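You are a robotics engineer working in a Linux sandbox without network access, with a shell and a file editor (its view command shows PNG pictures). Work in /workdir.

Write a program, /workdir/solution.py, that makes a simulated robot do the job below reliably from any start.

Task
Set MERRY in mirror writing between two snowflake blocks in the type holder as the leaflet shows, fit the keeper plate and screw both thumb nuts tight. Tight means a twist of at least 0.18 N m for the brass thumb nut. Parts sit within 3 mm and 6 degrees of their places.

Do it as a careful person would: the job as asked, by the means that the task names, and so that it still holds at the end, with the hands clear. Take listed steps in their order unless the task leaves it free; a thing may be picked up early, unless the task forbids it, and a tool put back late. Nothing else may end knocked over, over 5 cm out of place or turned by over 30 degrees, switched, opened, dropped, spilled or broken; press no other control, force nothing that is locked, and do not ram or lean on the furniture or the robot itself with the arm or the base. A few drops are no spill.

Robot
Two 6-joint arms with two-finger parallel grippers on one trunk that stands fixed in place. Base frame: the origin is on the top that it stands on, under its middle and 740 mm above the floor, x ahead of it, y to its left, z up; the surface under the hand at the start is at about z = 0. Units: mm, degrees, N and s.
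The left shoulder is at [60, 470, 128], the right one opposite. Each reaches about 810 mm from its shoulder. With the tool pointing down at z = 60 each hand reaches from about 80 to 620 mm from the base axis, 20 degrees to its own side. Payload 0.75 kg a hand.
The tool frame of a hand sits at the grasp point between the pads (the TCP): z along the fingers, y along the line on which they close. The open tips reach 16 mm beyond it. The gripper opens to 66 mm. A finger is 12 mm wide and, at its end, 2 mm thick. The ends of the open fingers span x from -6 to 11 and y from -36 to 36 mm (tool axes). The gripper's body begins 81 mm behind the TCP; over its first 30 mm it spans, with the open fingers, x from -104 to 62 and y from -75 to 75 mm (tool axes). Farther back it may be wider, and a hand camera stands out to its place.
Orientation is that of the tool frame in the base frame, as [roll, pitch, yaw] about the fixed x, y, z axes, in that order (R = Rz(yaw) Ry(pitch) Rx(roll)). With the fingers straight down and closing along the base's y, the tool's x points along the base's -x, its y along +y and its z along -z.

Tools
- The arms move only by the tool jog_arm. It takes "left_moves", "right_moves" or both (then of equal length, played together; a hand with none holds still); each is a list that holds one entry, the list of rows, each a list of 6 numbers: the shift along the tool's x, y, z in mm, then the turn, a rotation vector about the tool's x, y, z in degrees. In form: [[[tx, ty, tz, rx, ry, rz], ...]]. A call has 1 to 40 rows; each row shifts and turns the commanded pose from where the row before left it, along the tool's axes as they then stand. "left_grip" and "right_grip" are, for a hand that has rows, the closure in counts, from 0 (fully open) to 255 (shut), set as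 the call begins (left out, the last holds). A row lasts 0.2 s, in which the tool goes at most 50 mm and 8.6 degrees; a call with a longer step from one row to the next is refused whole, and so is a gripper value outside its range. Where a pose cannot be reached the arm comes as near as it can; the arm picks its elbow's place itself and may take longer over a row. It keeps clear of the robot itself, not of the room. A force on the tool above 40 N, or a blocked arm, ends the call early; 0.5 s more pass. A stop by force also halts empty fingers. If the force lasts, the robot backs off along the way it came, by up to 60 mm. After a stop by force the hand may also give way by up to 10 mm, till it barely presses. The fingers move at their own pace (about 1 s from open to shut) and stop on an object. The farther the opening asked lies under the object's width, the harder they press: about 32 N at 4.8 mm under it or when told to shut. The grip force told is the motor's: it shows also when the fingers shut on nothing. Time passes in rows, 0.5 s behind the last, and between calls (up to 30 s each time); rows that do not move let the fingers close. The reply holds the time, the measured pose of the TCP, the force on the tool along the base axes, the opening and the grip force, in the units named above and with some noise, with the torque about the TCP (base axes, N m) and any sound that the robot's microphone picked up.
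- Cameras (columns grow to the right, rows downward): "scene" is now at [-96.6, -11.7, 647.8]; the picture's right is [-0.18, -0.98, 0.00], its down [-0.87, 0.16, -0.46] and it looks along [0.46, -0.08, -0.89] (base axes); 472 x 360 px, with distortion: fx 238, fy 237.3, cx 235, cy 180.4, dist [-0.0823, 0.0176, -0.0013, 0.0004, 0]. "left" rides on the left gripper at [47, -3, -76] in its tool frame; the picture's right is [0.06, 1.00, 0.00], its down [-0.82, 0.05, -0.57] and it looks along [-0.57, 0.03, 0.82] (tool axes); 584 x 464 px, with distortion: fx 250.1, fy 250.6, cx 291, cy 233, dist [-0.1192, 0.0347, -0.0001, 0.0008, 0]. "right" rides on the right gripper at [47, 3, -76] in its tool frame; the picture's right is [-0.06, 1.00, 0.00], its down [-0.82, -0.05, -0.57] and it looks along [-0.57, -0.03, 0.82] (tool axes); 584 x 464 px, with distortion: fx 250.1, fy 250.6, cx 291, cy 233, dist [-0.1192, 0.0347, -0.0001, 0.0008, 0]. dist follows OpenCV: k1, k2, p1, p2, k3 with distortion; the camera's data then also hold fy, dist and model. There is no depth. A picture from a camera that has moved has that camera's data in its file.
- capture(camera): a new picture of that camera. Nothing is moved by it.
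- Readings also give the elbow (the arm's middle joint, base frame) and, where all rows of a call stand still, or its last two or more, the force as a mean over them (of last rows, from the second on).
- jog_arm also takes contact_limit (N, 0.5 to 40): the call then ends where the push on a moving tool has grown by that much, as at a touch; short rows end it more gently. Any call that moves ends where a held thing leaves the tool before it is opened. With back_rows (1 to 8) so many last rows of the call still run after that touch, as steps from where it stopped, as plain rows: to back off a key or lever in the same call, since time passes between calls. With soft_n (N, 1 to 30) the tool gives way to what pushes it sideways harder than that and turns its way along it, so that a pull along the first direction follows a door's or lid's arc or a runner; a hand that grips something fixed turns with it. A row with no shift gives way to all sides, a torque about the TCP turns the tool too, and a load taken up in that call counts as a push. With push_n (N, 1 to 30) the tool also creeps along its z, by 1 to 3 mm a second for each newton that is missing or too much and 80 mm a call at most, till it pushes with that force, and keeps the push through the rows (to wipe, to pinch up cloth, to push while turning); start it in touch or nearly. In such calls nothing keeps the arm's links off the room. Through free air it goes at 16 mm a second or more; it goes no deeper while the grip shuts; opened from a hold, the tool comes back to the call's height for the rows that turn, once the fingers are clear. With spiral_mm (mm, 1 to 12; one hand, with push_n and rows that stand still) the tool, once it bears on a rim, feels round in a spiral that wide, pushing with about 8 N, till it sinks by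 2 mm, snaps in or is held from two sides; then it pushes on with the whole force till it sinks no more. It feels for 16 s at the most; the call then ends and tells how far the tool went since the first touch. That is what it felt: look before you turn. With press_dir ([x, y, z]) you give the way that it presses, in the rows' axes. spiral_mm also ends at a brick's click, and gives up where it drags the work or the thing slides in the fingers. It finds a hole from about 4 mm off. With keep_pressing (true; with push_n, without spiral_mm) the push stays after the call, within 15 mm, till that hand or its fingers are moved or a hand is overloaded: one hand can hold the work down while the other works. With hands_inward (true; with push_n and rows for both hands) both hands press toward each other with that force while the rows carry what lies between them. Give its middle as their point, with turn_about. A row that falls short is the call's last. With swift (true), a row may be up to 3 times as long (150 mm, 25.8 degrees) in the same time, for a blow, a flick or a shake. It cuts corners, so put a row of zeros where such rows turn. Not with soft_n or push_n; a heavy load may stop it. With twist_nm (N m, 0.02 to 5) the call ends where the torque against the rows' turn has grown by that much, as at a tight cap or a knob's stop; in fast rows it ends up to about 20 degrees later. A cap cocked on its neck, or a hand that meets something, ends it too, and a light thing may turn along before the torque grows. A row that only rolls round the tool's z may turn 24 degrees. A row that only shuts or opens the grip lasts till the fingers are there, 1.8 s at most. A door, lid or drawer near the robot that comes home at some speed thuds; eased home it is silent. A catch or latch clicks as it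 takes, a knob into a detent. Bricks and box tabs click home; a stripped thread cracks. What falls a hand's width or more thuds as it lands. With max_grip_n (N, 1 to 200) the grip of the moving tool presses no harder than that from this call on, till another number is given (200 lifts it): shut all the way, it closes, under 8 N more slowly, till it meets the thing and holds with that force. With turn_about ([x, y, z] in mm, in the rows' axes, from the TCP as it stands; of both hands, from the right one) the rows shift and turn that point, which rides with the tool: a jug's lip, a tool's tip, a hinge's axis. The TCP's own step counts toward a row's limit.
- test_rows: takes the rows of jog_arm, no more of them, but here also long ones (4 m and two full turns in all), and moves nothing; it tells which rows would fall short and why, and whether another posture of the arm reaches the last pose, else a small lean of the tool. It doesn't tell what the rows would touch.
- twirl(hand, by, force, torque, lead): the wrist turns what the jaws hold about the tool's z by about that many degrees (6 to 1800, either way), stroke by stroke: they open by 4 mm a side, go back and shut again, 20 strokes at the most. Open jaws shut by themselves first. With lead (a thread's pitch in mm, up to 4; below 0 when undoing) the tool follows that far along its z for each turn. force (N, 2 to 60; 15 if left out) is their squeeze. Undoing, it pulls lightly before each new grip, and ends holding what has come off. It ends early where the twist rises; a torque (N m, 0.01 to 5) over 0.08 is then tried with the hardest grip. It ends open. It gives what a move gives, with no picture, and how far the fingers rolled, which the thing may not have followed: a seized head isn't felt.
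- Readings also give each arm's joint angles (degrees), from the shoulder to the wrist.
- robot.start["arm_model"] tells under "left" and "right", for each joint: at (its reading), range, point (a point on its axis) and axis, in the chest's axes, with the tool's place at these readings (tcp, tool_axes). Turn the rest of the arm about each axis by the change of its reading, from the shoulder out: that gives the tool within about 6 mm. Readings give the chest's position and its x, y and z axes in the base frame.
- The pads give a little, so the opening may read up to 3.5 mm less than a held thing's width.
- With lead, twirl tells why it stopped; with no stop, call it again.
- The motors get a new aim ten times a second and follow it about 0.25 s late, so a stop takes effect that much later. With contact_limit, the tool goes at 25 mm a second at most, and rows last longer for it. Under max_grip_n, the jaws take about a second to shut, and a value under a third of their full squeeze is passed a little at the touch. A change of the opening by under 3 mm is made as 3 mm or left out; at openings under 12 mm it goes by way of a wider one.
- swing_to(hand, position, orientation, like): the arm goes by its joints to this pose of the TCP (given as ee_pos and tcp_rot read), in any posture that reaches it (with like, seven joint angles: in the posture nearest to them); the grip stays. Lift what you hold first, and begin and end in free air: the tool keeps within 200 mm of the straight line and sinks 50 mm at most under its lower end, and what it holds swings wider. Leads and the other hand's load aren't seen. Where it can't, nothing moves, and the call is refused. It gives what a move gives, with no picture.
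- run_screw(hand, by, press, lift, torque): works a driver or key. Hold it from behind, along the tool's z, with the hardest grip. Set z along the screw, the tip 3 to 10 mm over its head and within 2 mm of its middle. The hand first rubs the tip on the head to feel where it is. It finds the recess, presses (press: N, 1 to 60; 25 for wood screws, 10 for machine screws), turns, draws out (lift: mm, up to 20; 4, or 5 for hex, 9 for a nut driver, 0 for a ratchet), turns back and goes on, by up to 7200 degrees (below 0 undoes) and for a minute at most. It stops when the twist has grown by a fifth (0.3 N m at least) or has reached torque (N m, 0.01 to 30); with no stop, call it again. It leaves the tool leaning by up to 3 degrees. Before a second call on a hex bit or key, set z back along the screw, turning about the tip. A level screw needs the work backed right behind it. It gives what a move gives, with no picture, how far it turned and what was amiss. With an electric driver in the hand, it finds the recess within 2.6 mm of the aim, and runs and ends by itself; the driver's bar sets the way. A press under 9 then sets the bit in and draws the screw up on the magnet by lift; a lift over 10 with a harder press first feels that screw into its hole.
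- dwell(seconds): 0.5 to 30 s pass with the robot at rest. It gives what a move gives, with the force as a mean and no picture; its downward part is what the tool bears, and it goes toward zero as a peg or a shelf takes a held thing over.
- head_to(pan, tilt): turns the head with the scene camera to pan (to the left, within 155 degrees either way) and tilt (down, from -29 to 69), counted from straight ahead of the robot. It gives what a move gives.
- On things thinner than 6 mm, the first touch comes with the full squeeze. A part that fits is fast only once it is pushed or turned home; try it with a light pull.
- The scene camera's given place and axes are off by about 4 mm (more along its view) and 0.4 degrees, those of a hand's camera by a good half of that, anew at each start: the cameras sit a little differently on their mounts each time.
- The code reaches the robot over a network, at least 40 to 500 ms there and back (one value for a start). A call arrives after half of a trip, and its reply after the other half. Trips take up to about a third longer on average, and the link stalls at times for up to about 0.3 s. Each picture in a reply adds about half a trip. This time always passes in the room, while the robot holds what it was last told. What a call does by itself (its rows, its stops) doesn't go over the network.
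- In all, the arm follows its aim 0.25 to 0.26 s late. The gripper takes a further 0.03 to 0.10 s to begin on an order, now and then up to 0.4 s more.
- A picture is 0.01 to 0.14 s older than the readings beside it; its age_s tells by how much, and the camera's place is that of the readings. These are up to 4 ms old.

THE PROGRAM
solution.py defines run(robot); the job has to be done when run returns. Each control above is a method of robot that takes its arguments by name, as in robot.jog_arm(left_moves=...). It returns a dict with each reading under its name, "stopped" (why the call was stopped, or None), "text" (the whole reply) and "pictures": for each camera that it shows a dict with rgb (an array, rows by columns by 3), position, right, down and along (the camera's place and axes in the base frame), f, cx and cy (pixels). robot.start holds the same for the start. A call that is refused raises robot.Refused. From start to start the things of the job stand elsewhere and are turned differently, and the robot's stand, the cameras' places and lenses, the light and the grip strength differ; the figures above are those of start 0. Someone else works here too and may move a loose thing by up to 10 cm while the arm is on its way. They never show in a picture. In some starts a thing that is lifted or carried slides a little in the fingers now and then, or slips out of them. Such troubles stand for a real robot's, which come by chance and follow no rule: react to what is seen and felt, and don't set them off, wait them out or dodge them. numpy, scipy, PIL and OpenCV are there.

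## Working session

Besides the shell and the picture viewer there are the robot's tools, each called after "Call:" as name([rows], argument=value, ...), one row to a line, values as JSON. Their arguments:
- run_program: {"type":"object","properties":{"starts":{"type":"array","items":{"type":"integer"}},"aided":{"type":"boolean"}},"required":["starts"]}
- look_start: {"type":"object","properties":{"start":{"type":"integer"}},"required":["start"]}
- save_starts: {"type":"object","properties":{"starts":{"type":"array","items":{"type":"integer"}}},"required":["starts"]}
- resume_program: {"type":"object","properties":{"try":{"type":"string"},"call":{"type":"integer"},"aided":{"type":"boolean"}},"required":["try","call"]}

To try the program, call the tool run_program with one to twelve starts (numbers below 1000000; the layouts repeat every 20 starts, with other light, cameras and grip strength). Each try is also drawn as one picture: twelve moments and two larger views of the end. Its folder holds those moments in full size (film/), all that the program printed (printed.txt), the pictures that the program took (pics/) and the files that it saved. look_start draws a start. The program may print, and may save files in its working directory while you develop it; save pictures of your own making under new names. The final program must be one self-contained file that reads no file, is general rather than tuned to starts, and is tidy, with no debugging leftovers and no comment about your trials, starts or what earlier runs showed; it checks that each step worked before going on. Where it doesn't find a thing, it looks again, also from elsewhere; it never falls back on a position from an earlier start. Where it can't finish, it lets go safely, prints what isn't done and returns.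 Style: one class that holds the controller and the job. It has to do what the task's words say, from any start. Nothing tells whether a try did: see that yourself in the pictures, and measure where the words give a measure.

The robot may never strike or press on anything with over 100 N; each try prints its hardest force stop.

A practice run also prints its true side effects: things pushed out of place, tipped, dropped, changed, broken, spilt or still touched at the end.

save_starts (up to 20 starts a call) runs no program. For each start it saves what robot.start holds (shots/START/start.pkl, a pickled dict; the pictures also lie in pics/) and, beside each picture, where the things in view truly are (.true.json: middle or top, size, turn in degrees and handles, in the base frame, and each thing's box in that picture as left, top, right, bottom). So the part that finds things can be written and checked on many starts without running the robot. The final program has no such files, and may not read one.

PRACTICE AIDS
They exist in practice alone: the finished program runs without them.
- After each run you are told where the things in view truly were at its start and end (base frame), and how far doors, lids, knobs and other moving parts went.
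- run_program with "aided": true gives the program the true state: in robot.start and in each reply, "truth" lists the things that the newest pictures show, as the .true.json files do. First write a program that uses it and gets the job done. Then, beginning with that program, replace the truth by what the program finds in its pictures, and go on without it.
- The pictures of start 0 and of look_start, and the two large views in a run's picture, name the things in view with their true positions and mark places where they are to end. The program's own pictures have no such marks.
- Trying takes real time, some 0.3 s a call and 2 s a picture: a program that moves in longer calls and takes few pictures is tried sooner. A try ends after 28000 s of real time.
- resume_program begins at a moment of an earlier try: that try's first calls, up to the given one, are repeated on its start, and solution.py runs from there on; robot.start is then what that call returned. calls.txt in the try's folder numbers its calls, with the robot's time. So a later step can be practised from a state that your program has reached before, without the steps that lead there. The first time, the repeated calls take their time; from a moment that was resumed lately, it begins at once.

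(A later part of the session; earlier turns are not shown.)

```bash
cd /workdir && ls && cat build.sh && wc -l src/* && cat src/a_head.py src/c_init.py src/d_arm.py src/e_job.py
```

```text
__pycache__
an1.py
an2.py
an3.py
an4.py
an5.py
build.sh
core.py
f1.py
f2.py
f3.py
g1.py
geo.py
h1.py
kin.py
meas1.py
meas2.py
meas3.py
n1.py
pics
runs
shots
solution.py
src
start0
tmp
tools.py
tv.py
tv1.py
tv2.py
tv3.py
tv4.py
tv5.py
tv6.py
tv7.py
tv8.py
cd /workdir; cat src/a_head.py src/c_init.py src/d_arm.py src/b_vision.py src/e_job.py > core.py
cp core.py solution.py; if [ -n "$1" ]; then cat $1 >> solution.py; fi; python3 -m py_compile solution.py
  143 src/a_head.py
  405 src/b_vision.py
   22 src/c_init.py
  146 src/d_arm.py
   28 src/e_job.py
  744 total
"""Set MERRY in mirror writing in the type holder, fit the keeper plate, tighten both thumb nuts.

Poses are 4 x 4 matrices in mm and degrees. Unless a name says otherwise they are given in the
board frame: its origin lies on the table under the middle of the holder, x points away from the
robot and y runs along the holder. A part's own frame has its origin in the middle of its underside.
The hand cameras fix themselves on the grid that is printed on the board's mat.
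"""
from types import SimpleNamespace

import cv2
import numpy as np
from scipy import ndimage
from scipy.spatial.transform import Rotation

# The board and the holder.
MAT_HALF, MAT_Z = np.array([145.0, 310.0]), 8.0
GRID_PITCH, GRID_ORIGIN = 20.0, np.array([4.78, -0.13])
HOLDER_HALF, RIM_Z, FLOOR_Z = np.array([32.0, 135.0]), 19.4, 14.0
STUD_Y, STUD_TOP, THREAD_PITCH = 112.0, 44.0, 1.0

# The parts.
BODY_HALF, FOOT_HALF = np.array([11.0, 10.8]), np.array([15.0, 10.8])
FOOT_TOP, FACE_TOP, GLYPH_TOP = 6.0, 21.3, 23.0
PLATE_HALF, WINDOW_HALF = np.array([24.0, 128.0]), np.array([12.0, 78.5])
PLATE_THICK, HOLE_RADIUS, REST_Z = 5.0, 3.75, 20.0
NUT_RADIUS, NUT_BORE, NUT_HEIGHT = 14.0, 3.2, 15.0

# The mirrored letters as strokes through points (right, up) on a block's face.
STROKES = {
    "M": [[(-6.9, -7), (-6.9, 7), (0, -2.8), (6.9, 7), (6.9, -7)]],
    "E": [[(-4.6, 7.3), (4.6, 7.3), (4.6, -7.3), (-4.6, -7.3)], [(4.6, 0), (-3, 0)]],
    "R": [[(4.8, -7.2), (4.8, 7.2), (-2.2, 7.2), (-4.8, 5.2), (-4.8, 2.1), (-2.5, 0), (4.8, 0)],
          [(0, 0), (-5.2, -7.2)]],
    "Y": [[(-5.7, 7.1), (0, -0.4), (5.7, 7.1)], [(0, -0.4), (0, -7.1)]],
    "N": [[(-5.4, 7), (-5.4, -7), (5.4, 7), (5.4, -7)]],
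    "L": [[(4.4, 7.3), (4.4, -7.3), (-4.7, -7.3)]],
}
SNOWFLAKE = "snowflake"
LINE = [SNOWFLAKE, "M", "E", "R", "R", "Y", SNOWFLAKE]

# A finger in the tool frame: its tip's height and ends, and how it grows per mm behind the tip.
TIP_Z, TIP_X, WIDENS, THICKENS = 16.0, (-1.9, 8.6), 0.17, 0.53
FULL_GAP = 66.0


def frame(position=(0, 0, 0), turn=(0, 0, 0)):
    """The pose with this position and this rotation vector."""
    pose = np.eye(4)
    pose[:3, :3] = cv2.Rodrigues(np.radians(np.asarray(turn, float)))[0]
    pose[:3, 3] = position
    return pose


def upright(x, y, z, yaw=0.0):
    return frame((x, y, z), (0, 0, yaw))


def downward(position, yaw, tilt=0.0):
    """A tool pose with the fingers down, tilted so that the camera swings over the tips."""
    return frame(position, (0, 0, yaw)) @ frame(turn=(0, 180 + tilt, 0))


def nudged(pose, shift=(0, 0, 0), turn=(0, 0, 0)):
    """The pose shifted, and turned about its own origin, along the axes it is given in."""
    moved = frame(pose[:3, 3] + shift, turn)
    moved[:3, :3] = moved[:3, :3] @ pose[:3, :3]
    return moved


def offset(pose, goal):
    """The shift and turn that nudge a pose onto a goal, as six numbers."""
    turn = Rotation.from_matrix(goal[:3, :3] @ pose[:3, :3].T).as_rotvec(degrees=True)
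    return np.r_[goal[:3, 3] - pose[:3, 3], turn]


def placed(pose, points):
    return np.asarray(points, float) @ pose[:3, :3].T + pose[:3, 3]


def yaw_of(pose):
    return np.degrees(np.arctan2(pose[1, 0] - pose[0, 1], pose[0, 0] + pose[1, 1]))


def lean_of(pose):
    return np.degrees(np.arccos(np.clip(pose[2, 2], -1, 1)))


def wrapped(value, period=360.0):
    return (value + period / 2) % period - period / 2


def outside(points, half):
    """How far points lie outside a centred rectangle; below zero inside."""
    return np.maximum(np.abs(points[..., 0]) - half[0], np.abs(points[..., 1]) - half[1])


def outline(corners, z, spacing):
    """Points along a closed polygon at height z, with their tangents."""
    points, tangents = [], []
    for start, end in zip(corners, np.roll(corners, -1, axis=0)):
        length = np.linalg.norm(end - start)
        shares = np.linspace(0, 1, int(length / spacing) + 3)[1:-1, None]
        points.append(start + shares * (end - start))
        tangents.append(np.tile((end - start) / length, (len(shares), 1)))
    points, tangents = np.vstack(points), np.vstack(tangents)
    return np.c_[points, np.full(len(points), z)], np.c_[tangents, np.zeros(len(points))]


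def rectangle(half):
    return np.array([(1, 1), (-1, 1), (-1, -1), (1, -1)]) * half


def polygon(radius, sides):
    angles = np.arange(sides) * 2 * np.pi / sides
    return radius * np.c_[np.cos(angles), np.sin(angles)]


def plane(low, high, step):
    """A grid of (x, y) points, x along the rows."""
    axes = [np.arange(a, b + step / 2, step) for a, b in zip(low, high)]
    return np.stack(np.meshgrid(*axes, indexing="ij"), axis=-1)


def settle(pose, misfit, spread, scale, anchor=None, rounds=6):
    """Robust least squares on a pose, held to its anchor by the spread of each of its six freedoms."""
    anchor = pose if anchor is None else anchor
    spread = np.asarray(spread, float)
    free = np.flatnonzero(spread)
    for _ in range(rounds):
        now = misfit(pose)
        slopes = np.array([(misfit(pose @ frame(step[:3], step[3:])) - now) / 0.05
                           for step in 0.05 * np.eye(6)[free]])
        weights = 1 / (scale ** 2 + now ** 2)
        pull = offset(np.eye(4), np.linalg.inv(pose) @ anchor)[free]
        hold = 1 / spread[free] ** 2
        step = np.zeros(6)
        step[free] = np.linalg.solve((slopes * weights) @ slopes.T + np.diag(hold),
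                                     hold * pull - slopes @ (weights * now))
        pose = pose @ frame(step[:3], step[3:])
        if np.abs(step).max() < 0.01:
            break
    return pose


# How far each joint's command lies from the joint when it starts to slide back and forth.
SLACK = np.array([[-0.12, -1.3, -0.6, -0.1, -0.15, -0.15], [0.12, 0.6, 0.5, 0.1, 0.15, 0.15]])


class Stuck(Exception):
    """The job cannot go on."""


class TypeSetter:
    """The controller of both arms and their cameras, and the job that they do."""

    def __init__(self, robot):
        self.robot = robot
        self.board = np.eye(4)
        self.left, self.right = self.new_arm("left"), self.new_arm("right")
        self.fields = {kind: self.glyph_field(kind) for kind in [*STROKES, SNOWFLAKE]}
        nut = [outline(polygon(NUT_RADIUS, 12), NUT_HEIGHT, 3), outline(polygon(NUT_BORE, 16)[::-1], NUT_HEIGHT, 3)]
        plate = [outline(rectangle(PLATE_HALF), PLATE_THICK, 4), outline(rectangle(WINDOW_HALF)[::-1], PLATE_THICK, 3)]
        plate += [outline(polygon(HOLE_RADIUS, 16)[::-1] + (0, y), PLATE_THICK, 3) for y in (-STUD_Y, STUD_Y)]
        self.nut_edges, self.plate_edges = ([np.vstack(part) for part in zip(*edges)] for edges in (nut, plate))

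    # ------------------------------------------------------------------ the arms

    def new_arm(self, name):
        start = self.robot.start
        model = start["arm_model"][name]
        used = [i for i, (low, high) in enumerate(model["range"]) if high > low]
        chest, home = frame(start["chest position"]), frame(model["tcp"])
        chest[:3, :3] = np.transpose(start["chest axes"])
        home[:3, :3] = Rotation.from_matrix(np.transpose(model["tool_axes"])).as_matrix()
        axes = np.array(model["axis"])[used] @ chest[:3, :3].T
        arm = SimpleNamespace(name=name, used=used, home=chest @ home, rest=np.array(model["at"])[used],
                              axes=axes / np.linalg.norm(axes, axis=1, keepdims=True),
                              points=placed(chest, np.array(model["point"])[used]),
                              limits=np.array(model["range"])[used].T, bias=np.zeros(6),
                              slack=SLACK.copy(), way=np.zeros(6), fixed=False)
        self.read(arm, start)
        arm.aim = arm.joints.copy()
        told = self.forward(arm, arm.joints)[0]
        arm.mount = arm.told_mount = np.linalg.inv(told) @ self.view_of(start["pictures"][name]).pose
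        return arm

    @staticmethod
    def forward(arm, joints):
        """The tool's pose in the base frame, and how it moves per degree of each joint."""
        link, axes, points = np.eye(4), [], []
        for axis, point, turn in zip(arm.axes, arm.points, joints - arm.rest):
            axes.append(link[:3, :3] @ axis)
            points.append(placed(link, point))
            link = link @ frame(point, axis * turn) @ frame(-point)
        pose = link @ arm.home
        return pose, np.hstack([np.radians(np.cross(axes, pose[:3, 3] - points)), axes]).T

    def inverse(self, arm, pose, joints):
        """The joint angles, near the given ones, for a tool pose in the base frame, or None."""
        for _ in range(40):
            now, slopes = self.forward(arm, joints)
            step = np.linalg.lstsq(slopes, offset(now, pose), rcond=None)[0]
            joints = joints + step * min(1, 15 / (np.abs(step).max() + 1e-9))
            if np.abs(step).max() < 1e-3:
                return joints if np.abs(offset(now, pose)).max() < 0.1 else None
        return None

    def read(self, arm, reply):
        pose = frame(reply[arm.name + "_ee_pos"])
        pose[:3, :3] = Rotation.from_euler("xyz", reply[arm.name + "_tcp_rot"], degrees=True).as_matrix()
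        told = np.array(reply[arm.name + "_joint angles"])[arm.used]
        joints = self.inverse(arm, pose, told)
        arm.joints = told if joints is None else joints
        arm.gap = reply[arm.name + "_finger_gap"]

    def tool(self, arm):
        """Where the tool truly is: the joints as read, corrected by the camera's last fix."""
        return np.linalg.inv(self.board) @ self.forward(arm, arm.joints + arm.bias)[0]

    def joints_for(self, arm, pose):
        """The joint readings at which the tool has this pose, or None where that is out of reach."""
        goal = self.board @ pose
        shoulder = goal[:2, 3] - arm.points[0, :2]
        home = arm.home[:2, 3] - arm.points[0, :2]
        swing = np.degrees(np.arctan2(*shoulder[::-1]) - np.arctan2(*home[::-1])) * arm.axes[0, 2]
        seed = np.array([arm.rest[0] + swing, 25, 75, 0, 80, 0])
        seed[5] = wrapped(yaw_of(goal @ np.linalg.inv(self.forward(arm, seed)[0])) * arm.axes[5, 2])
        joints = self.inverse(arm, goal, seed)
        if joints is None:
            return None
        joints = wrapped(joints - arm.bias)
        inside = (joints > arm.limits[0] + 4) & (joints < arm.limits[1] - 4)
        return joints if inside.all() and joints[2] > 15 and joints[4] > 12 else None

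    def jog(self, arm, aims, **options):
        """Command the joints through these angles, as rows of the tool's motion."""
        rows, pose = [], self.forward(arm, arm.aim)[0]
        for aim in aims:
            start, goal = pose, self.forward(arm, aim)[0]
            change = offset(start, goal)
            count = int(max(np.linalg.norm(change[:3]) / 45, np.linalg.norm(change[3:]) / 8)) + 1
            for share in np.arange(1, count + 1) / count:
                after = nudged(start, share * change[:3], share * change[3:])
                rows.append(offset(np.eye(4), np.linalg.inv(pose) @ after).tolist())
                pose = after
        arm.aim = aims[-1]
        rows.append([0.0] * 6)
        for first in range(0, len(rows), 40):
            reply = self.robot.jog_arm(**{arm.name + "_moves": [rows[first:first + 40]]}, **options)
            self.read(arm, reply)
            if reply["stopped"]:
                arm.aim = arm.joints + arm.slack.mean(axis=0)
                break
        return reply

    def drive(self, arm, path, learn=True, **options):
        """Take the joints along a path, each command leading by the slack that friction takes up."""
        last, lead, way, aims = arm.joints, arm.aim - arm.joints, np.zeros(6), []
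        turned = before = arm.joints
        for joints in path:
            moving = np.abs(joints - last) > 0.015
            now = np.where(moving, np.sign(joints - last), way)
            turned, way = np.where(now != way, last, turned), now
            lead = np.where(moving, np.where(way > 0, arm.slack[1], arm.slack[0]), lead)
            last = np.where(moving, joints, last)
            aims.append(last + lead)
        reply = self.jog(arm, aims, **options)
        if learn and not reply["stopped"]:
            width = SLACK[1] - SLACK[0]
            short = np.clip(last - arm.joints, -width, width) * (way != 0)
            stuck = (way != 0) & ((arm.joints - turned) * way < 0.3 * np.abs(last - turned))
            for side, sign in enumerate((-1, 1)):
                arm.slack[side] += np.where(way == sign, short + 0.08 * sign * width * stuck,
                                            0.5 * short * (way == arm.way))
            spare = np.clip(arm.slack[1] - arm.slack[0], 0.4 * width, 1.8 * width)
            arm.slack = np.where(way > 0, [arm.slack[1] - spare, arm.slack[1]], [arm.slack[0], arm.slack[0] + spare])
        arm.way = np.where(way != 0, way, arm.way)
        return reply

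    def move(self, arm, pose, pace=25.0, **options):
        """Go straight to a pose, easing in and out; pace is the mean mm per row."""
        goal = self.joints_for(arm, pose)
        if goal is None:
            raise Stuck(f"the {arm.name} arm cannot reach {np.round(pose[:3, 3])}")
        start, end = (self.forward(arm, joints)[0][:3, 3] for joints in (arm.joints, goal))
        count = int(max(np.linalg.norm(end - start) / pace, np.abs(goal - arm.joints).max() / 5)) + 1
        path = []
        for share in (1 - np.cos(np.arange(1, count + 1) * np.pi / count)) / 2:
            joints = arm.joints + share * (goal - arm.joints)
            between = self.forward(arm, joints)[0]
            between[:3, 3] = start + share * (end - start)
            straight = self.inverse(arm, between, joints)
            path.append(joints if straight is None else straight)
        return self.drive(arm, path, **options)

    def look(self, arm):
        """Take a picture with the hand's camera and correct the arm's pose by it."""
        view = self.view_of(self.robot.capture(camera=arm.name)["pictures"][arm.name])
        joints = self.inverse(arm, view.pose @ np.linalg.inv(arm.told_mount), arm.joints)
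        arm.joints = arm.joints if joints is None else joints
        guess = view.pose = self.tool(arm) @ arm.mount
        self.hide_fingers(view, arm)
        view.fixed = self.fix_on_grid(view, wide=not arm.fixed)
        joints = self.inverse(arm, self.board @ view.pose @ np.linalg.inv(arm.mount), arm.joints)
        if view.fixed and joints is not None:
            arm.bias, arm.fixed = joints - arm.joints, True
        else:
            view.pose = guess
        view.tool = self.tool(arm)
        return view

    def run(self):
        import pickle
        np.set_printoptions(suppress=True, precision=2, linewidth=200)
        for arm, side in ((self.right, -1), (self.left, 1)):
            self.move(arm, downward((300, side * 450, 200), 0, 0))
            view = self.view_of(self.robot.capture(camera=arm.name)["pictures"][arm.name])
            print(self.calibrate(arm, view), arm.mount[:3, 3] - arm.told_mount[:3, 3])
        self.robot.head_to(pan=0, tilt=62)
        self.board = self.find_board(self.view_of(self.robot.capture(camera="scene")["pictures"]["scene"]))
        arm = self.left
        self.move(arm, downward((0, 150, 140), 90, 20))
        print(self.look(arm).fixed, arm.bias)
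        rng = np.random.default_rng(1)
        log = []
        for k in range(8):
            goal = downward((rng.uniform(-5, 5), rng.uniform(-66, 66), 80), 90, 20)
            self.move(arm, nudged(goal, (0, 0, 30)))
            for g in (goal, nudged(goal, rng.uniform(-2, 2, 3))):
                for i in range(8):
                    a = arm.joints.copy(); want = self.joints_for(arm, g)
                    r = self.move(arm, g, 10)
                    print(k, i, offset(g, self.tool(arm)), want - a, arm.joints - a, arm.aim - arm.joints)
                    log.append((k, i, a, want, arm.aim.copy(), arm.joints.copy(), r))
        pickle.dump(log, open("log.pkl", "wb"))


def run(robot):
    TypeSetter(robot).run()
```

```bash
cd /workdir && cat src/b_vision.py
```

```text
    # ------------------------------------------------------------------ pictures

    def view_of(self, picture):
        """A picture with its lens, and its camera's pose in the base frame as the robot gives it."""
        pose = frame(picture["position"])
        axes = np.c_[picture["right"], picture["down"], picture["along"]]
        pose[:3, :3] = Rotation.from_matrix(axes).as_matrix()
        rgb = picture["rgb"].astype(np.float32)
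        lens = np.array([[picture["f"], 0, picture["cx"]],
                         [0, picture["fy"], picture["cy"]], [0, 0, 1]])
        view = SimpleNamespace(rgb=rgb, lens=lens, bend=np.array(picture["dist"], float), pose=pose,
                               hidden=np.zeros(rgb.shape[:2], np.uint8))
        soft = cv2.GaussianBlur(rgb, (0, 0), 0.7)
        view.red = cv2.GaussianBlur((rgb[..., 0] / 255) ** 2.2, (0, 0), 0.8)
        view.warmth = (soft[..., 0] - soft[..., 2]) / (soft[..., 0] + soft[..., 2] + 20)
        logs = np.log(cv2.GaussianBlur(rgb, (0, 0), 1.2) + 4)
        view.tint, view.light = logs @ np.float32([1, -1.6, 0.6]), logs.mean(axis=2)
        return view

    @staticmethod
    def pixels(view, points):
        """Where points show in the picture; those beside or behind the camera land far outside."""
        local = (points - view.pose[:3, 3]) @ view.pose[:3, :3]
        depth = np.maximum(local[..., 2], 1e-3)
        x, y = np.clip(local[..., 0] / depth, -9, 9), np.clip(local[..., 1] / depth, -9, 9)
        k1, k2, p1, p2, k3 = view.bend
        r = x * x + y * y
        gain = 1 + r * (k1 + r * (k2 + r * k3))
        bent = np.stack([x * gain + 2 * p1 * x * y + p2 * (r + 2 * x * x),
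                         y * gain + 2 * p2 * x * y + p1 * (r + 2 * y * y)], axis=-1)
        return bent * np.diag(view.lens)[:2] + view.lens[:2, 2]

    @staticmethod
    def rays(view, pixels):
        """The directions, in the camera's frame, in which these pixels look."""
        flat = cv2.undistortPointsIter(np.asarray(pixels, float).reshape(-1, 1, 2), view.lens,
                                       view.bend, None, None, (3, 20, 1e-6)).reshape(-1, 2)
        return np.c_[flat, np.ones(len(flat))]

    @staticmethod
    def landing(camera, rays, z):
        """The (x, y) at which a camera's rays meet the level z."""
        ways = rays @ camera[:3, :3].T
        return camera[:2, 3] + ways[:, :2] * ((z - camera[2, 3]) / np.minimum(ways[:, 2:], -1e-3))

    @staticmethod
    def shows(view, pixels):
        """Which pixels lie in the picture and not behind a finger."""
        rows, columns = view.hidden.shape
        u, v = np.moveaxis(np.clip(pixels, 0, (columns - 1, rows - 1)).astype(int), -1, 0)
        return (u > 2) & (u < columns - 3) & (v > 2) & (v < rows - 3) & (view.hidden[v, u] == 0)

    def from_above(self, view, channel, grid, z):
        """A channel of the picture on a level grid of points, and where it can be trusted."""
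        pixels = self.pixels(view, np.dstack([grid, np.full(grid.shape[:2], z)])).astype(np.float32)
        steep = np.linalg.norm(grid - view.pose[:2, 3], axis=-1) < 1.5 * (view.pose[2, 3] - z)
        return cv2.remap(channel, pixels, None, cv2.INTER_LINEAR), self.shows(view, pixels) & steep

    def hide_fingers(self, view, arm):
        tool = view.pose @ np.linalg.inv(arm.mount)
        for side in (-1, 1):
            rings = [[(x + way * (WIDENS * back + 0.5), side * (arm.gap / 2 + y), TIP_Z + 0.5 - back)
                      for x, way in zip(TIP_X, (-1, 1)) for y in (0, 2 + THICKENS * back)]
                     for back in range(0, 71, 10)]
            pixels = self.pixels(view, placed(tool, rings)).round().astype(np.int32)
            for lower, upper in zip(pixels, pixels[1:]):
                cv2.fillConvexPoly(view.hidden, cv2.convexHull(np.vstack([lower, upper])), 1)

    def fit_edges(self, view, pose, edges, spread, reaches):
        """Pull a pose onto edges that are brighter to the left of their tangents, seen from the camera.

        Gives the pose and the share of the edge points in view that lie on such an edge.
        """
        anchor = pose
        for reach in reaches:
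            seen = self.shows(view, self.pixels(view, placed(pose, edges[0])))
            if seen.sum() < 12:
                return pose, 0.0
            points, tangents = edges[0][seen], edges[1][seen]
            starts = self.pixels(view, placed(pose, points))
            along = self.pixels(view, placed(pose, points + 0.1 * tangents)) - starts
            normals = along[:, ::-1] * (1, -1) / np.linalg.norm(along, axis=1, keepdims=True)
            steps = np.arange(-reach - 1, reach + 1.1, 0.5)
            samples = (starts[:, None] + steps[:, None] * normals[:, None]).astype(np.float32)
            profile = cv2.remap(view.red, samples, None, cv2.INTER_CUBIC, borderMode=cv2.BORDER_REPLICATE)
            if reach > 4:
                profile = np.log(np.abs(profile) + 0.003)
            rise = profile[:, 2:] - profile[:, :-2]
            best = 1 + (rise * (1 - 0.4 * (steps[1:-1] / reach) ** 2))[:, 1:-1].argmax(axis=1)
            before, peak, after = (rise[np.arange(len(best)), best + i] for i in (-1, 0, 1))
            between = (before - after) / np.minimum(2 * (before - 2 * peak + after), -1e-6)
            found = starts + normals * (steps[best + 1] + 0.5 * np.clip(between, -1, 1))[:, None]
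            sharp = peak > 0.08 * (1 if reach > 4 else profile[np.arange(len(best)), best + 1] + 0.01)
            if sharp.sum() < 12:
                return pose, 0.0

            def misfit(trial):
                return ((self.pixels(view, placed(trial, points)) - found) * normals).sum(axis=1)[sharp]

            pose = settle(pose, misfit, spread, reach / 8, anchor)
        self.dbg = points[sharp], normals[sharp], found[sharp], misfit(pose)
        return pose, np.sum(1 / (1 + misfit(pose) ** 2)) / len(points)

    def calibrate(self, arm, view):
        """Find from the open fingers' outlines how the camera really sits on its hand."""
        points, tangents = [], []
        for side in (-1, 1):
            y = side * FULL_GAP / 2
            corners = np.array([(TIP_X[0] - 30 * WIDENS, y, TIP_Z - 30), (TIP_X[0], y, TIP_Z),
                                (TIP_X[1], y, TIP_Z),
                                (TIP_X[1] + 30 * WIDENS, y + side * 30 * THICKENS, TIP_Z - 30)])
            for start, end, count in zip(corners, corners[1:], (14, 7, 14)):
                points.append(np.linspace(start, end, count + 2)[1:-1])
                tangents.append(np.tile(side * (end - start) / np.linalg.norm(end - start), (count, 1)))
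        view.pose = arm.told_mount
        tool, share = self.fit_edges(view, np.eye(4), (np.vstack(points), np.vstack(tangents)),
                                     (5, 5, 5, 0, 0, 0), (14, 6, 3, 2))
        if share > 0.8:
            arm.mount = np.linalg.inv(tool) @ arm.told_mount
        return share > 0.8

    # ------------------------------------------------------------------ the board

    @staticmethod
    def mat_mask(view, expected, share):
        """The pixels with the mat's green; at least that share of the expected ones is mat."""
        lit = view.light > np.percentile(view.light[expected], 60) - 1.1
        tints = view.tint[expected & lit]
        level = np.median(tints[tints < np.percentile(tints, 50 * share) + 0.07])
        mask = lit & (view.tint < level + 0.06) & (view.hidden == 0)
        warmth = cv2.GaussianBlur(view.warmth, (0, 0), 1.5)
        mask = (mask & (np.abs(warmth - np.median(warmth[mask & expected])) < 0.12)).astype(np.uint8)
        mask = cv2.morphologyEx(mask, cv2.MORPH_CLOSE, np.ones((3, 3), np.uint8))
        return cv2.morphologyEx(mask, cv2.MORPH_OPEN, np.ones((5, 5), np.uint8))

    def find_board(self, view):
        """The board's pose in the base frame from the scene camera, or None."""
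        grid = plane((0, -700), (800, 700), 2.0)
        mask = self.mat_mask(view, np.ones(view.tint.shape, bool), 0.06)
        mask = cv2.morphologyEx(self.from_above(view, mask, grid, MAT_Z)[0], cv2.MORPH_CLOSE,
                                np.ones((9, 9), np.uint8))
        count, labels, stats, _ = cv2.connectedComponentsWithStats(mask)
        if count < 2:
            return None
        points = grid[labels == 1 + stats[1:, cv2.CC_STAT_AREA].argmax()]
        best = None
        for yaw in np.arange(-45, 45, 0.25):
            turned = points[::5] @ upright(0, 0, 0, yaw)[:2, :2]
            low, high = np.percentile(turned, (0.5, 99.5), axis=0)
            if best is None or np.prod(high - low) < np.prod(best[0]):
                best = high - low, upright(0, 0, 0, yaw) @ upright(*(low + high) / 2, 0)
        return best[1] if np.abs(best[0] - 2 * MAT_HALF).max() < 40 else None

    def grid_lines(self, view, ridges, reach, margin):
        """Measure each cell side of the mat's grid: a ray to it, the axis across it, its precision in mm."""
        lines = []
        steps = np.arange(-reach, reach + 0.1, 0.25)
        for axis, (across, along) in enumerate((np.eye(3)[:2], np.eye(3)[1::-1])):
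            cells = GRID_ORIGIN + plane((-180, -340), (180, 340), GRID_PITCH).reshape(-1, 2)
            middles = np.c_[cells, np.full(len(cells), MAT_Z)] + along * GRID_PITCH / 2
            pixels = self.pixels(view, middles)
            wide, long = (self.pixels(view, middles + way) - pixels for way in (across, along))
            length = np.linalg.norm(long, axis=1) + 1e-9
            width = np.abs(wide[:, 0] * long[:, 1] - wide[:, 1] * long[:, 0]) / length
            seen = self.shows(view, pixels) & (width > 0.45) & (outside(middles, MAT_HALF) < margin)
            if seen.sum() < 10:
                return None
            middles, width, length = middles[seen], width[seen], length[seen]
            runs = np.arange(-8.5, 8.6, 0.5)
            samples = self.pixels(view, middles[:, None, None] + steps[:, None, None] * across
                                  + runs[:, None] * along).astype(np.float32)
            values = cv2.remap(ridges, samples.reshape(len(middles), -1, 2), None, cv2.INTER_LINEAR)
            values, usable = np.moveaxis(values.reshape(*samples.shape[:3], 2), -1, 0)
            profile = values.sum(axis=2) / np.sqrt(np.maximum(usable.sum(axis=2), 1))
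            index, best = np.arange(len(middles)), 1 + profile[:, 1:-1].argmax(axis=1)
            before, peak, after = (profile[index, best + i] for i in (-1, 0, 1))
            between = np.clip((before - after) / np.minimum(2 * (before - 2 * peak + after), -1e-6), -1, 1)
            cover = usable[index, best]
            points = (middles + (steps[best] + 0.25 * between)[:, None] * across
                      + (cover @ runs / np.maximum(cover.sum(axis=1), 1))[:, None] * along)
            signal = peak * np.sqrt(length / 6)
            good = (signal > 2.5) & (cover.mean(axis=1) > 0.35) & (peak >= np.maximum(before, after))
            lines.append(np.c_[(points - view.pose[:3, 3]) @ view.pose[:3, :3], np.full(len(good), axis),
                               np.maximum(signal, 1), width][good])
        lines = np.vstack(lines)
        if len(lines) < 25:
            return None
        signal = np.minimum(lines[:, 4], 1.3 * np.median(lines[:, 4]))
        return lines[:, :3], lines[:, 3].astype(int), np.hypot(0.12, 1.0 / signal) / lines[:, 5]

    def fix_on_grid(self, view, wide):
        """Correct the view's pose by the mat's grid; wide, where it may be far off. True if it holds."""
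        samples = plane((4, 4), np.array(view.tint.shape[::-1]) - 4, 6).reshape(-1, 2).astype(int)
        samples = samples[self.shows(view, samples)]
        sample_rays, (u, v) = self.rays(view, samples), samples.T

        def on_mat(camera):
            low, high = (self.landing(camera, sample_rays, z) for z in (MAT_Z, RIM_Z))
            return ((outside(low, MAT_HALF) < 0) & (outside(low, HOLDER_HALF) > 0)
                    & (outside(high, HOLDER_HALF) > 0))

        def across(camera):
            return (self.landing(camera, rays, MAT_Z) - GRID_ORIGIN)[np.arange(len(axis)), axis]

        def misfit(camera):
            return wrapped(across(camera), GRID_PITCH) / precision

        def in_phase(camera):
            waves = np.exp(2j * np.pi * across(camera) / GRID_PITCH) / precision ** 2
            sums = np.array([waves[axis == i].sum() for i in (0, 1)])
            return np.abs(sums).sum(), nudged(camera, (*-np.angle(sums) * GRID_PITCH / 2 / np.pi, 0))

        def refined(camera, scales):
            for scale in scales:
                camera = settle(camera, misfit, (5, 5, 5, 2, 2, 2), scale)
            return np.abs(misfit(camera)) < 2.5, camera

        expected = np.zeros(view.tint.shape, bool)
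        expected[v, u] = on_mat(view.pose)
        if expected.sum() < 200:
            return False
        view.mat = self.mat_mask(view, expected, 0.4)
        even = ndimage.gaussian_gradient_magnitude(view.light, 2.0) < 0.025
        inner = cv2.erode(view.mat * even, np.ones((7, 7), np.uint8))
        if inner.sum() < 3000:
            return False
        ridges = -ndimage.gaussian_laplace(np.sqrt(view.rgb.mean(axis=2) + 30), 1.2)
        ridges = np.dstack([np.clip(ridges / (1.48 * np.median(np.abs(ridges[inner > 0]))), -12, 12) * inner, inner])
        turns, lifts = (np.arange(-6, 6.1, 2), (-12, -4, 4, 12)) if wide else ((0,), (0,))
        for reach in (GRID_PITCH / 2, 2.5):
            lines = self.grid_lines(view, ridges.astype(np.float32), reach, 30 if wide else -12)
            if lines is None:
                return False
            rays, axis, precision = lines
            if reach > 2.5:
                guesses = sorted((in_phase(nudged(view.pose, (0, 0, lift), (a, b, c))) for lift in lifts
                                  for a in turns for b in turns for c in turns), key=lambda guess: -guess[0])
                close, view.pose = max((refined(guess, (12, 4)) for _, guess in guesses[:6]),
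                                       key=lambda fit: fit[0].sum())
            else:
                close, view.pose = refined(view.pose, (5, 2))
        view.quality = min(close[axis == i].sum() for i in (0, 1)), close.mean(), np.median(np.abs(misfit(view.pose)))
        if min(close[axis == i].sum() for i in (0, 1)) < 10 or close.mean() < 0.65:
            return False
        if wide:
            bright = view.light[v, u] > np.median(view.light[view.mat > 0]) - 0.5
            votes = np.where(view.mat[v, u] > 0, 1, -1 * bright)
            cells = plane((-40, -40), (40, 40), GRID_PITCH).reshape(-1, 2)
            view.pose = max((nudged(view.pose, (*cell, 0)) for cell in cells),
                            key=lambda camera: votes[on_mat(camera)].sum())
        return True

    # ------------------------------------------------------------------ the parts

    @staticmethod
    def glyph_field(kind):
        """Distances to a glyph's outline, below zero inside, every 0.1 mm over 40 x 40 mm."""
        if kind == SNOWFLAKE:
            arm = [([(0, 0), (0, 7.2)], 1.15), ([(-1.7, 6.1), (0, 4.5), (1.7, 6.1)], 0.8)]
            strokes = [(np.array(points) @ upright(0, 0, 0, yaw)[:2, :2], radius)
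                       for points, radius in arm for yaw in range(0, 360, 60)]
        else:
            strokes = [(np.array(points, float), 1.55) for points in STROKES[kind]]
        face = plane((-20, -20), (20, 20), 0.1)[..., ::-1] * (-1, 1)
        field = np.full(face.shape[:2], np.inf)
        for points, radius in strokes:
            for start, way in zip(points, np.diff(points, axis=0)):
                share = np.clip((face - start) @ way / (way @ way), 0, 1)[..., None]
                field = np.minimum(field, np.linalg.norm(face - start - share * way, axis=-1) - radius)
        return field.astype(np.float32)

    def to_glyph(self, kind, points):
        cells = ((points[..., ::-1] + 20) * 10).astype(np.float32)
        return cv2.remap(self.fields[kind], cells, None, cv2.INTER_LINEAR, borderMode=cv2.BORDER_REPLICATE)

    def fit_block(self, view, kind, pose, spread, in_line=False):
        """Fit a drawing of the block to the picture; gives its pose and how well it explains it.

        In line with others, only the block's face is compared.
        """
        def distances(trial, rays):
            camera = np.linalg.inv(trial) @ view.pose
            foot, top = self.landing(camera, rays, 0.0), self.landing(camera, rays, 1.0)

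            def at(*levels):
                return foot + np.array(levels)[:, None, None] * (top - foot)

            glyph = self.to_glyph(kind, at(FACE_TOP, (FACE_TOP + GLYPH_TOP) / 2, GLYPH_TOP)).min(axis=0)
            if in_line:
                return glyph, outside(at(FACE_TOP)[0], BODY_HALF)
            return glyph, np.minimum(outside(at(*np.linspace(FOOT_TOP, FACE_TOP, 7)), BODY_HALF).min(axis=0),
                                     outside(at(0, FOOT_TOP / 2, FOOT_TOP), FOOT_HALF).min(axis=0))

        anchor, score = pose, 0.0
        size = np.linalg.norm(placed(pose, (0, 0, FACE_TOP)) - view.pose[:3, 3]) / view.lens[0, 0]
        box = [(*corner, z) for corner in rectangle(FOOT_HALF + 4) for z in (0, GLYPH_TOP)]
        for blur in (2.2 * size + 0.3, 1.7 * size):
            corners = np.clip(self.pixels(view, placed(pose, box)), 0, view.tint.shape[::-1])
            pixels = plane(corners.min(axis=0), corners.max(axis=0), 1).reshape(-1, 2).astype(int)
            pixels = pixels[self.shows(view, pixels)]
            if not 100 < len(pixels) < 30000:
                return pose, 0.0
            rays = self.rays(view, pixels)
            near = distances(pose, rays)[1] < (-0.5 if in_line else 2.5)
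            if near.sum() * size ** 2 < 150:
                return pose, 0.0
            rays, seen = rays[near], view.warmth[pixels[near, 1], pixels[near, 0]]

            def drawing(trial):
                glyph, wood = (0.5 - 0.5 * np.tanh(d / blur) for d in distances(trial, rays))
                layers = [glyph, 1 - glyph] if in_line else [glyph, wood * (1 - glyph), (1 - wood) * (1 - glyph)]
                return np.column_stack(layers)

            for _ in range(2):
                shades = np.linalg.lstsq(drawing(pose), seen, rcond=None)[0]
                if shades[1] - shades[0] < 0.15:
                    return pose, 0.0
                pose = settle(pose, lambda trial: drawing(trial) @ shades - seen, spread,
                              0.2 * (shades[1] - shades[0]), anchor, rounds=3)
            score = 1 - np.mean((drawing(pose) @ shades - seen) ** 2) / seen.var()
        return pose, score

    def find_blocks(self, view, middle, reach, z=MAT_Z):
        """The upright blocks that stand at height z within reach of a point."""
        grid = plane(np.subtract(middle, reach + 11), np.add(middle, reach + 11), 1.0)
        warmth, trusted = self.from_above(view, view.warmth, grid, z + GLYPH_TOP - 1)
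        disc = np.linalg.norm(plane((-10, -10), (10, 10), 1.0), axis=-1) <= 10.5
        spots = np.argwhere(disc) - 10
        mean, square = (cv2.filter2D(a, -1, disc / disc.sum()) for a in (warmth, warmth ** 2))
        cells = np.argwhere(ndimage.binary_erosion(trusted, disc) & (square - mean ** 2 > 0.07 ** 2))
        if not len(cells):
            return []
        labels = [(kind, yaw) for kind in self.fields for yaw in range(-180, 180, 6)]
        drawings = np.array([np.tanh(self.to_glyph(kind, (spots @ upright(0, 0, 0, yaw)[:2, :2])[None])[0])
                             for kind, yaw in labels])
        patches = warmth[cells[:, :1] + spots[:, 0], cells[:, 1:] + spots[:, 1]]
        for rows in (drawings, patches):
            rows -= rows.mean(axis=1, keepdims=True)
            rows /= np.linalg.norm(rows, axis=1, keepdims=True)
        matches = patches @ drawings.T
        best, blocks = matches.max(axis=1), []
        while best.max() > 0.62:
            top = best.argmax()
            close = np.flatnonzero(np.abs(cells - cells[top]).max(axis=1) <= 3)
            scores = matches[close].max(axis=0)
            fits, tried = [], []
            for index in np.argsort(-scores):
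                kind, yaw = labels[index]
                if scores[index] < best[top] - 0.15 or len(tried) == 4:
                    break
                period = 180 if kind in (SNOWFLAKE, "N") else 360
                if any(kind == other and abs(wrapped(yaw - turn, period)) < 25 for other, turn in tried):
                    continue
                tried.append((kind, yaw))
                x, y = grid[tuple(cells[close[matches[close, index].argmax()]])]
                pose, score = self.fit_block(view, kind, upright(x, y, z, yaw), (2, 2, 0, 0, 0, 6))
                fits.append(SimpleNamespace(kind=kind, pose=pose, score=score))
            block = max(fits, key=lambda fit: fit.score)
            if block.score > 0.72:
                blocks.append(block)
            best[np.linalg.norm(cells - cells[top], axis=1) < (17 if block.score > 0.72 else 8)] = 0
        return blocks

    def find_nuts(self, view, middle, reach, z=MAT_Z):
        """The poses of the nuts that stand at height z within reach of a point."""
        grid = plane(np.subtract(middle, reach + 18), np.add(middle, reach + 18), 1.0)
        red, trusted = self.from_above(view, view.red ** 0.25, grid, z + NUT_HEIGHT)
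        radius = np.linalg.norm(plane((-17, -17), (17, 17), 1.0), axis=-1)
        drawing = np.clip(np.minimum(NUT_RADIUS - radius, radius - NUT_BORE + 0.5), 0, 1).astype(np.float32)
        match = np.pad(cv2.matchTemplate(red, drawing, cv2.TM_CCOEFF_NORMED), 17)
        match *= ndimage.binary_erosion(trusted, radius < NUT_RADIUS)
        nuts = []
        while match.max() > 0.7:
            spot = grid[np.unravel_index(match.argmax(), match.shape)]
            match[np.linalg.norm(grid - spot, axis=-1) < 22] = 0
            pose, share = max((self.fit_edges(view, upright(*spot, z, yaw), self.nut_edges,
                                              (2, 2, 0, 0, 0, 5), (4, 2)) for yaw in (-10, 0, 10)),
                              key=lambda fit: fit[1])
            if share > 0.75:
                nuts.append(pose)
        return nuts

    def find_plate(self, view):
        """The plate's pose on its rests or on the mat, or None."""
        grid = plane((-330, -480), (330, 480), 3.0)
        stencil = plane((-135, -135), (135, 135), 3.0)
        fits = []
        for z in (REST_Z, MAT_Z):
            red, trusted = self.from_above(view, view.red, grid, z + PLATE_THICK)
            cool = self.from_above(view, view.warmth, grid, z + PLATE_THICK)[0] < 0.13
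            bright = red > 1.9 * np.median(view.red[view.mat > 0])
            votes = (np.where(bright & cool, 1, -1) * trusted).astype(np.float32)
            best = (0, None)
            for yaw in range(-90, 90, 2):
                local = stencil @ upright(0, 0, 0, yaw)[:2, :2]
                rim = outside(local, PLATE_HALF)
                drawing = np.where((rim < 0) & (outside(local, WINDOW_HALF) > 0), 1, -1) * (rim < 6)
                match = cv2.filter2D(votes, -1, drawing / np.abs(drawing).sum(), borderType=cv2.BORDER_CONSTANT)
                if match.max() > best[0]:
                    best = match.max(), upright(*grid[np.unravel_index(match.argmax(), match.shape)], z, yaw)
            if best[0] > 0.4:
                fits.append(self.fit_edges(view, best[1], self.plate_edges, (4, 4, 4, 1, 1, 2), (8, 4, 2)))
        pose, share = max(fits, key=lambda fit: fit[1], default=(None, 0))
        return pose if share > 0.7 else None
```

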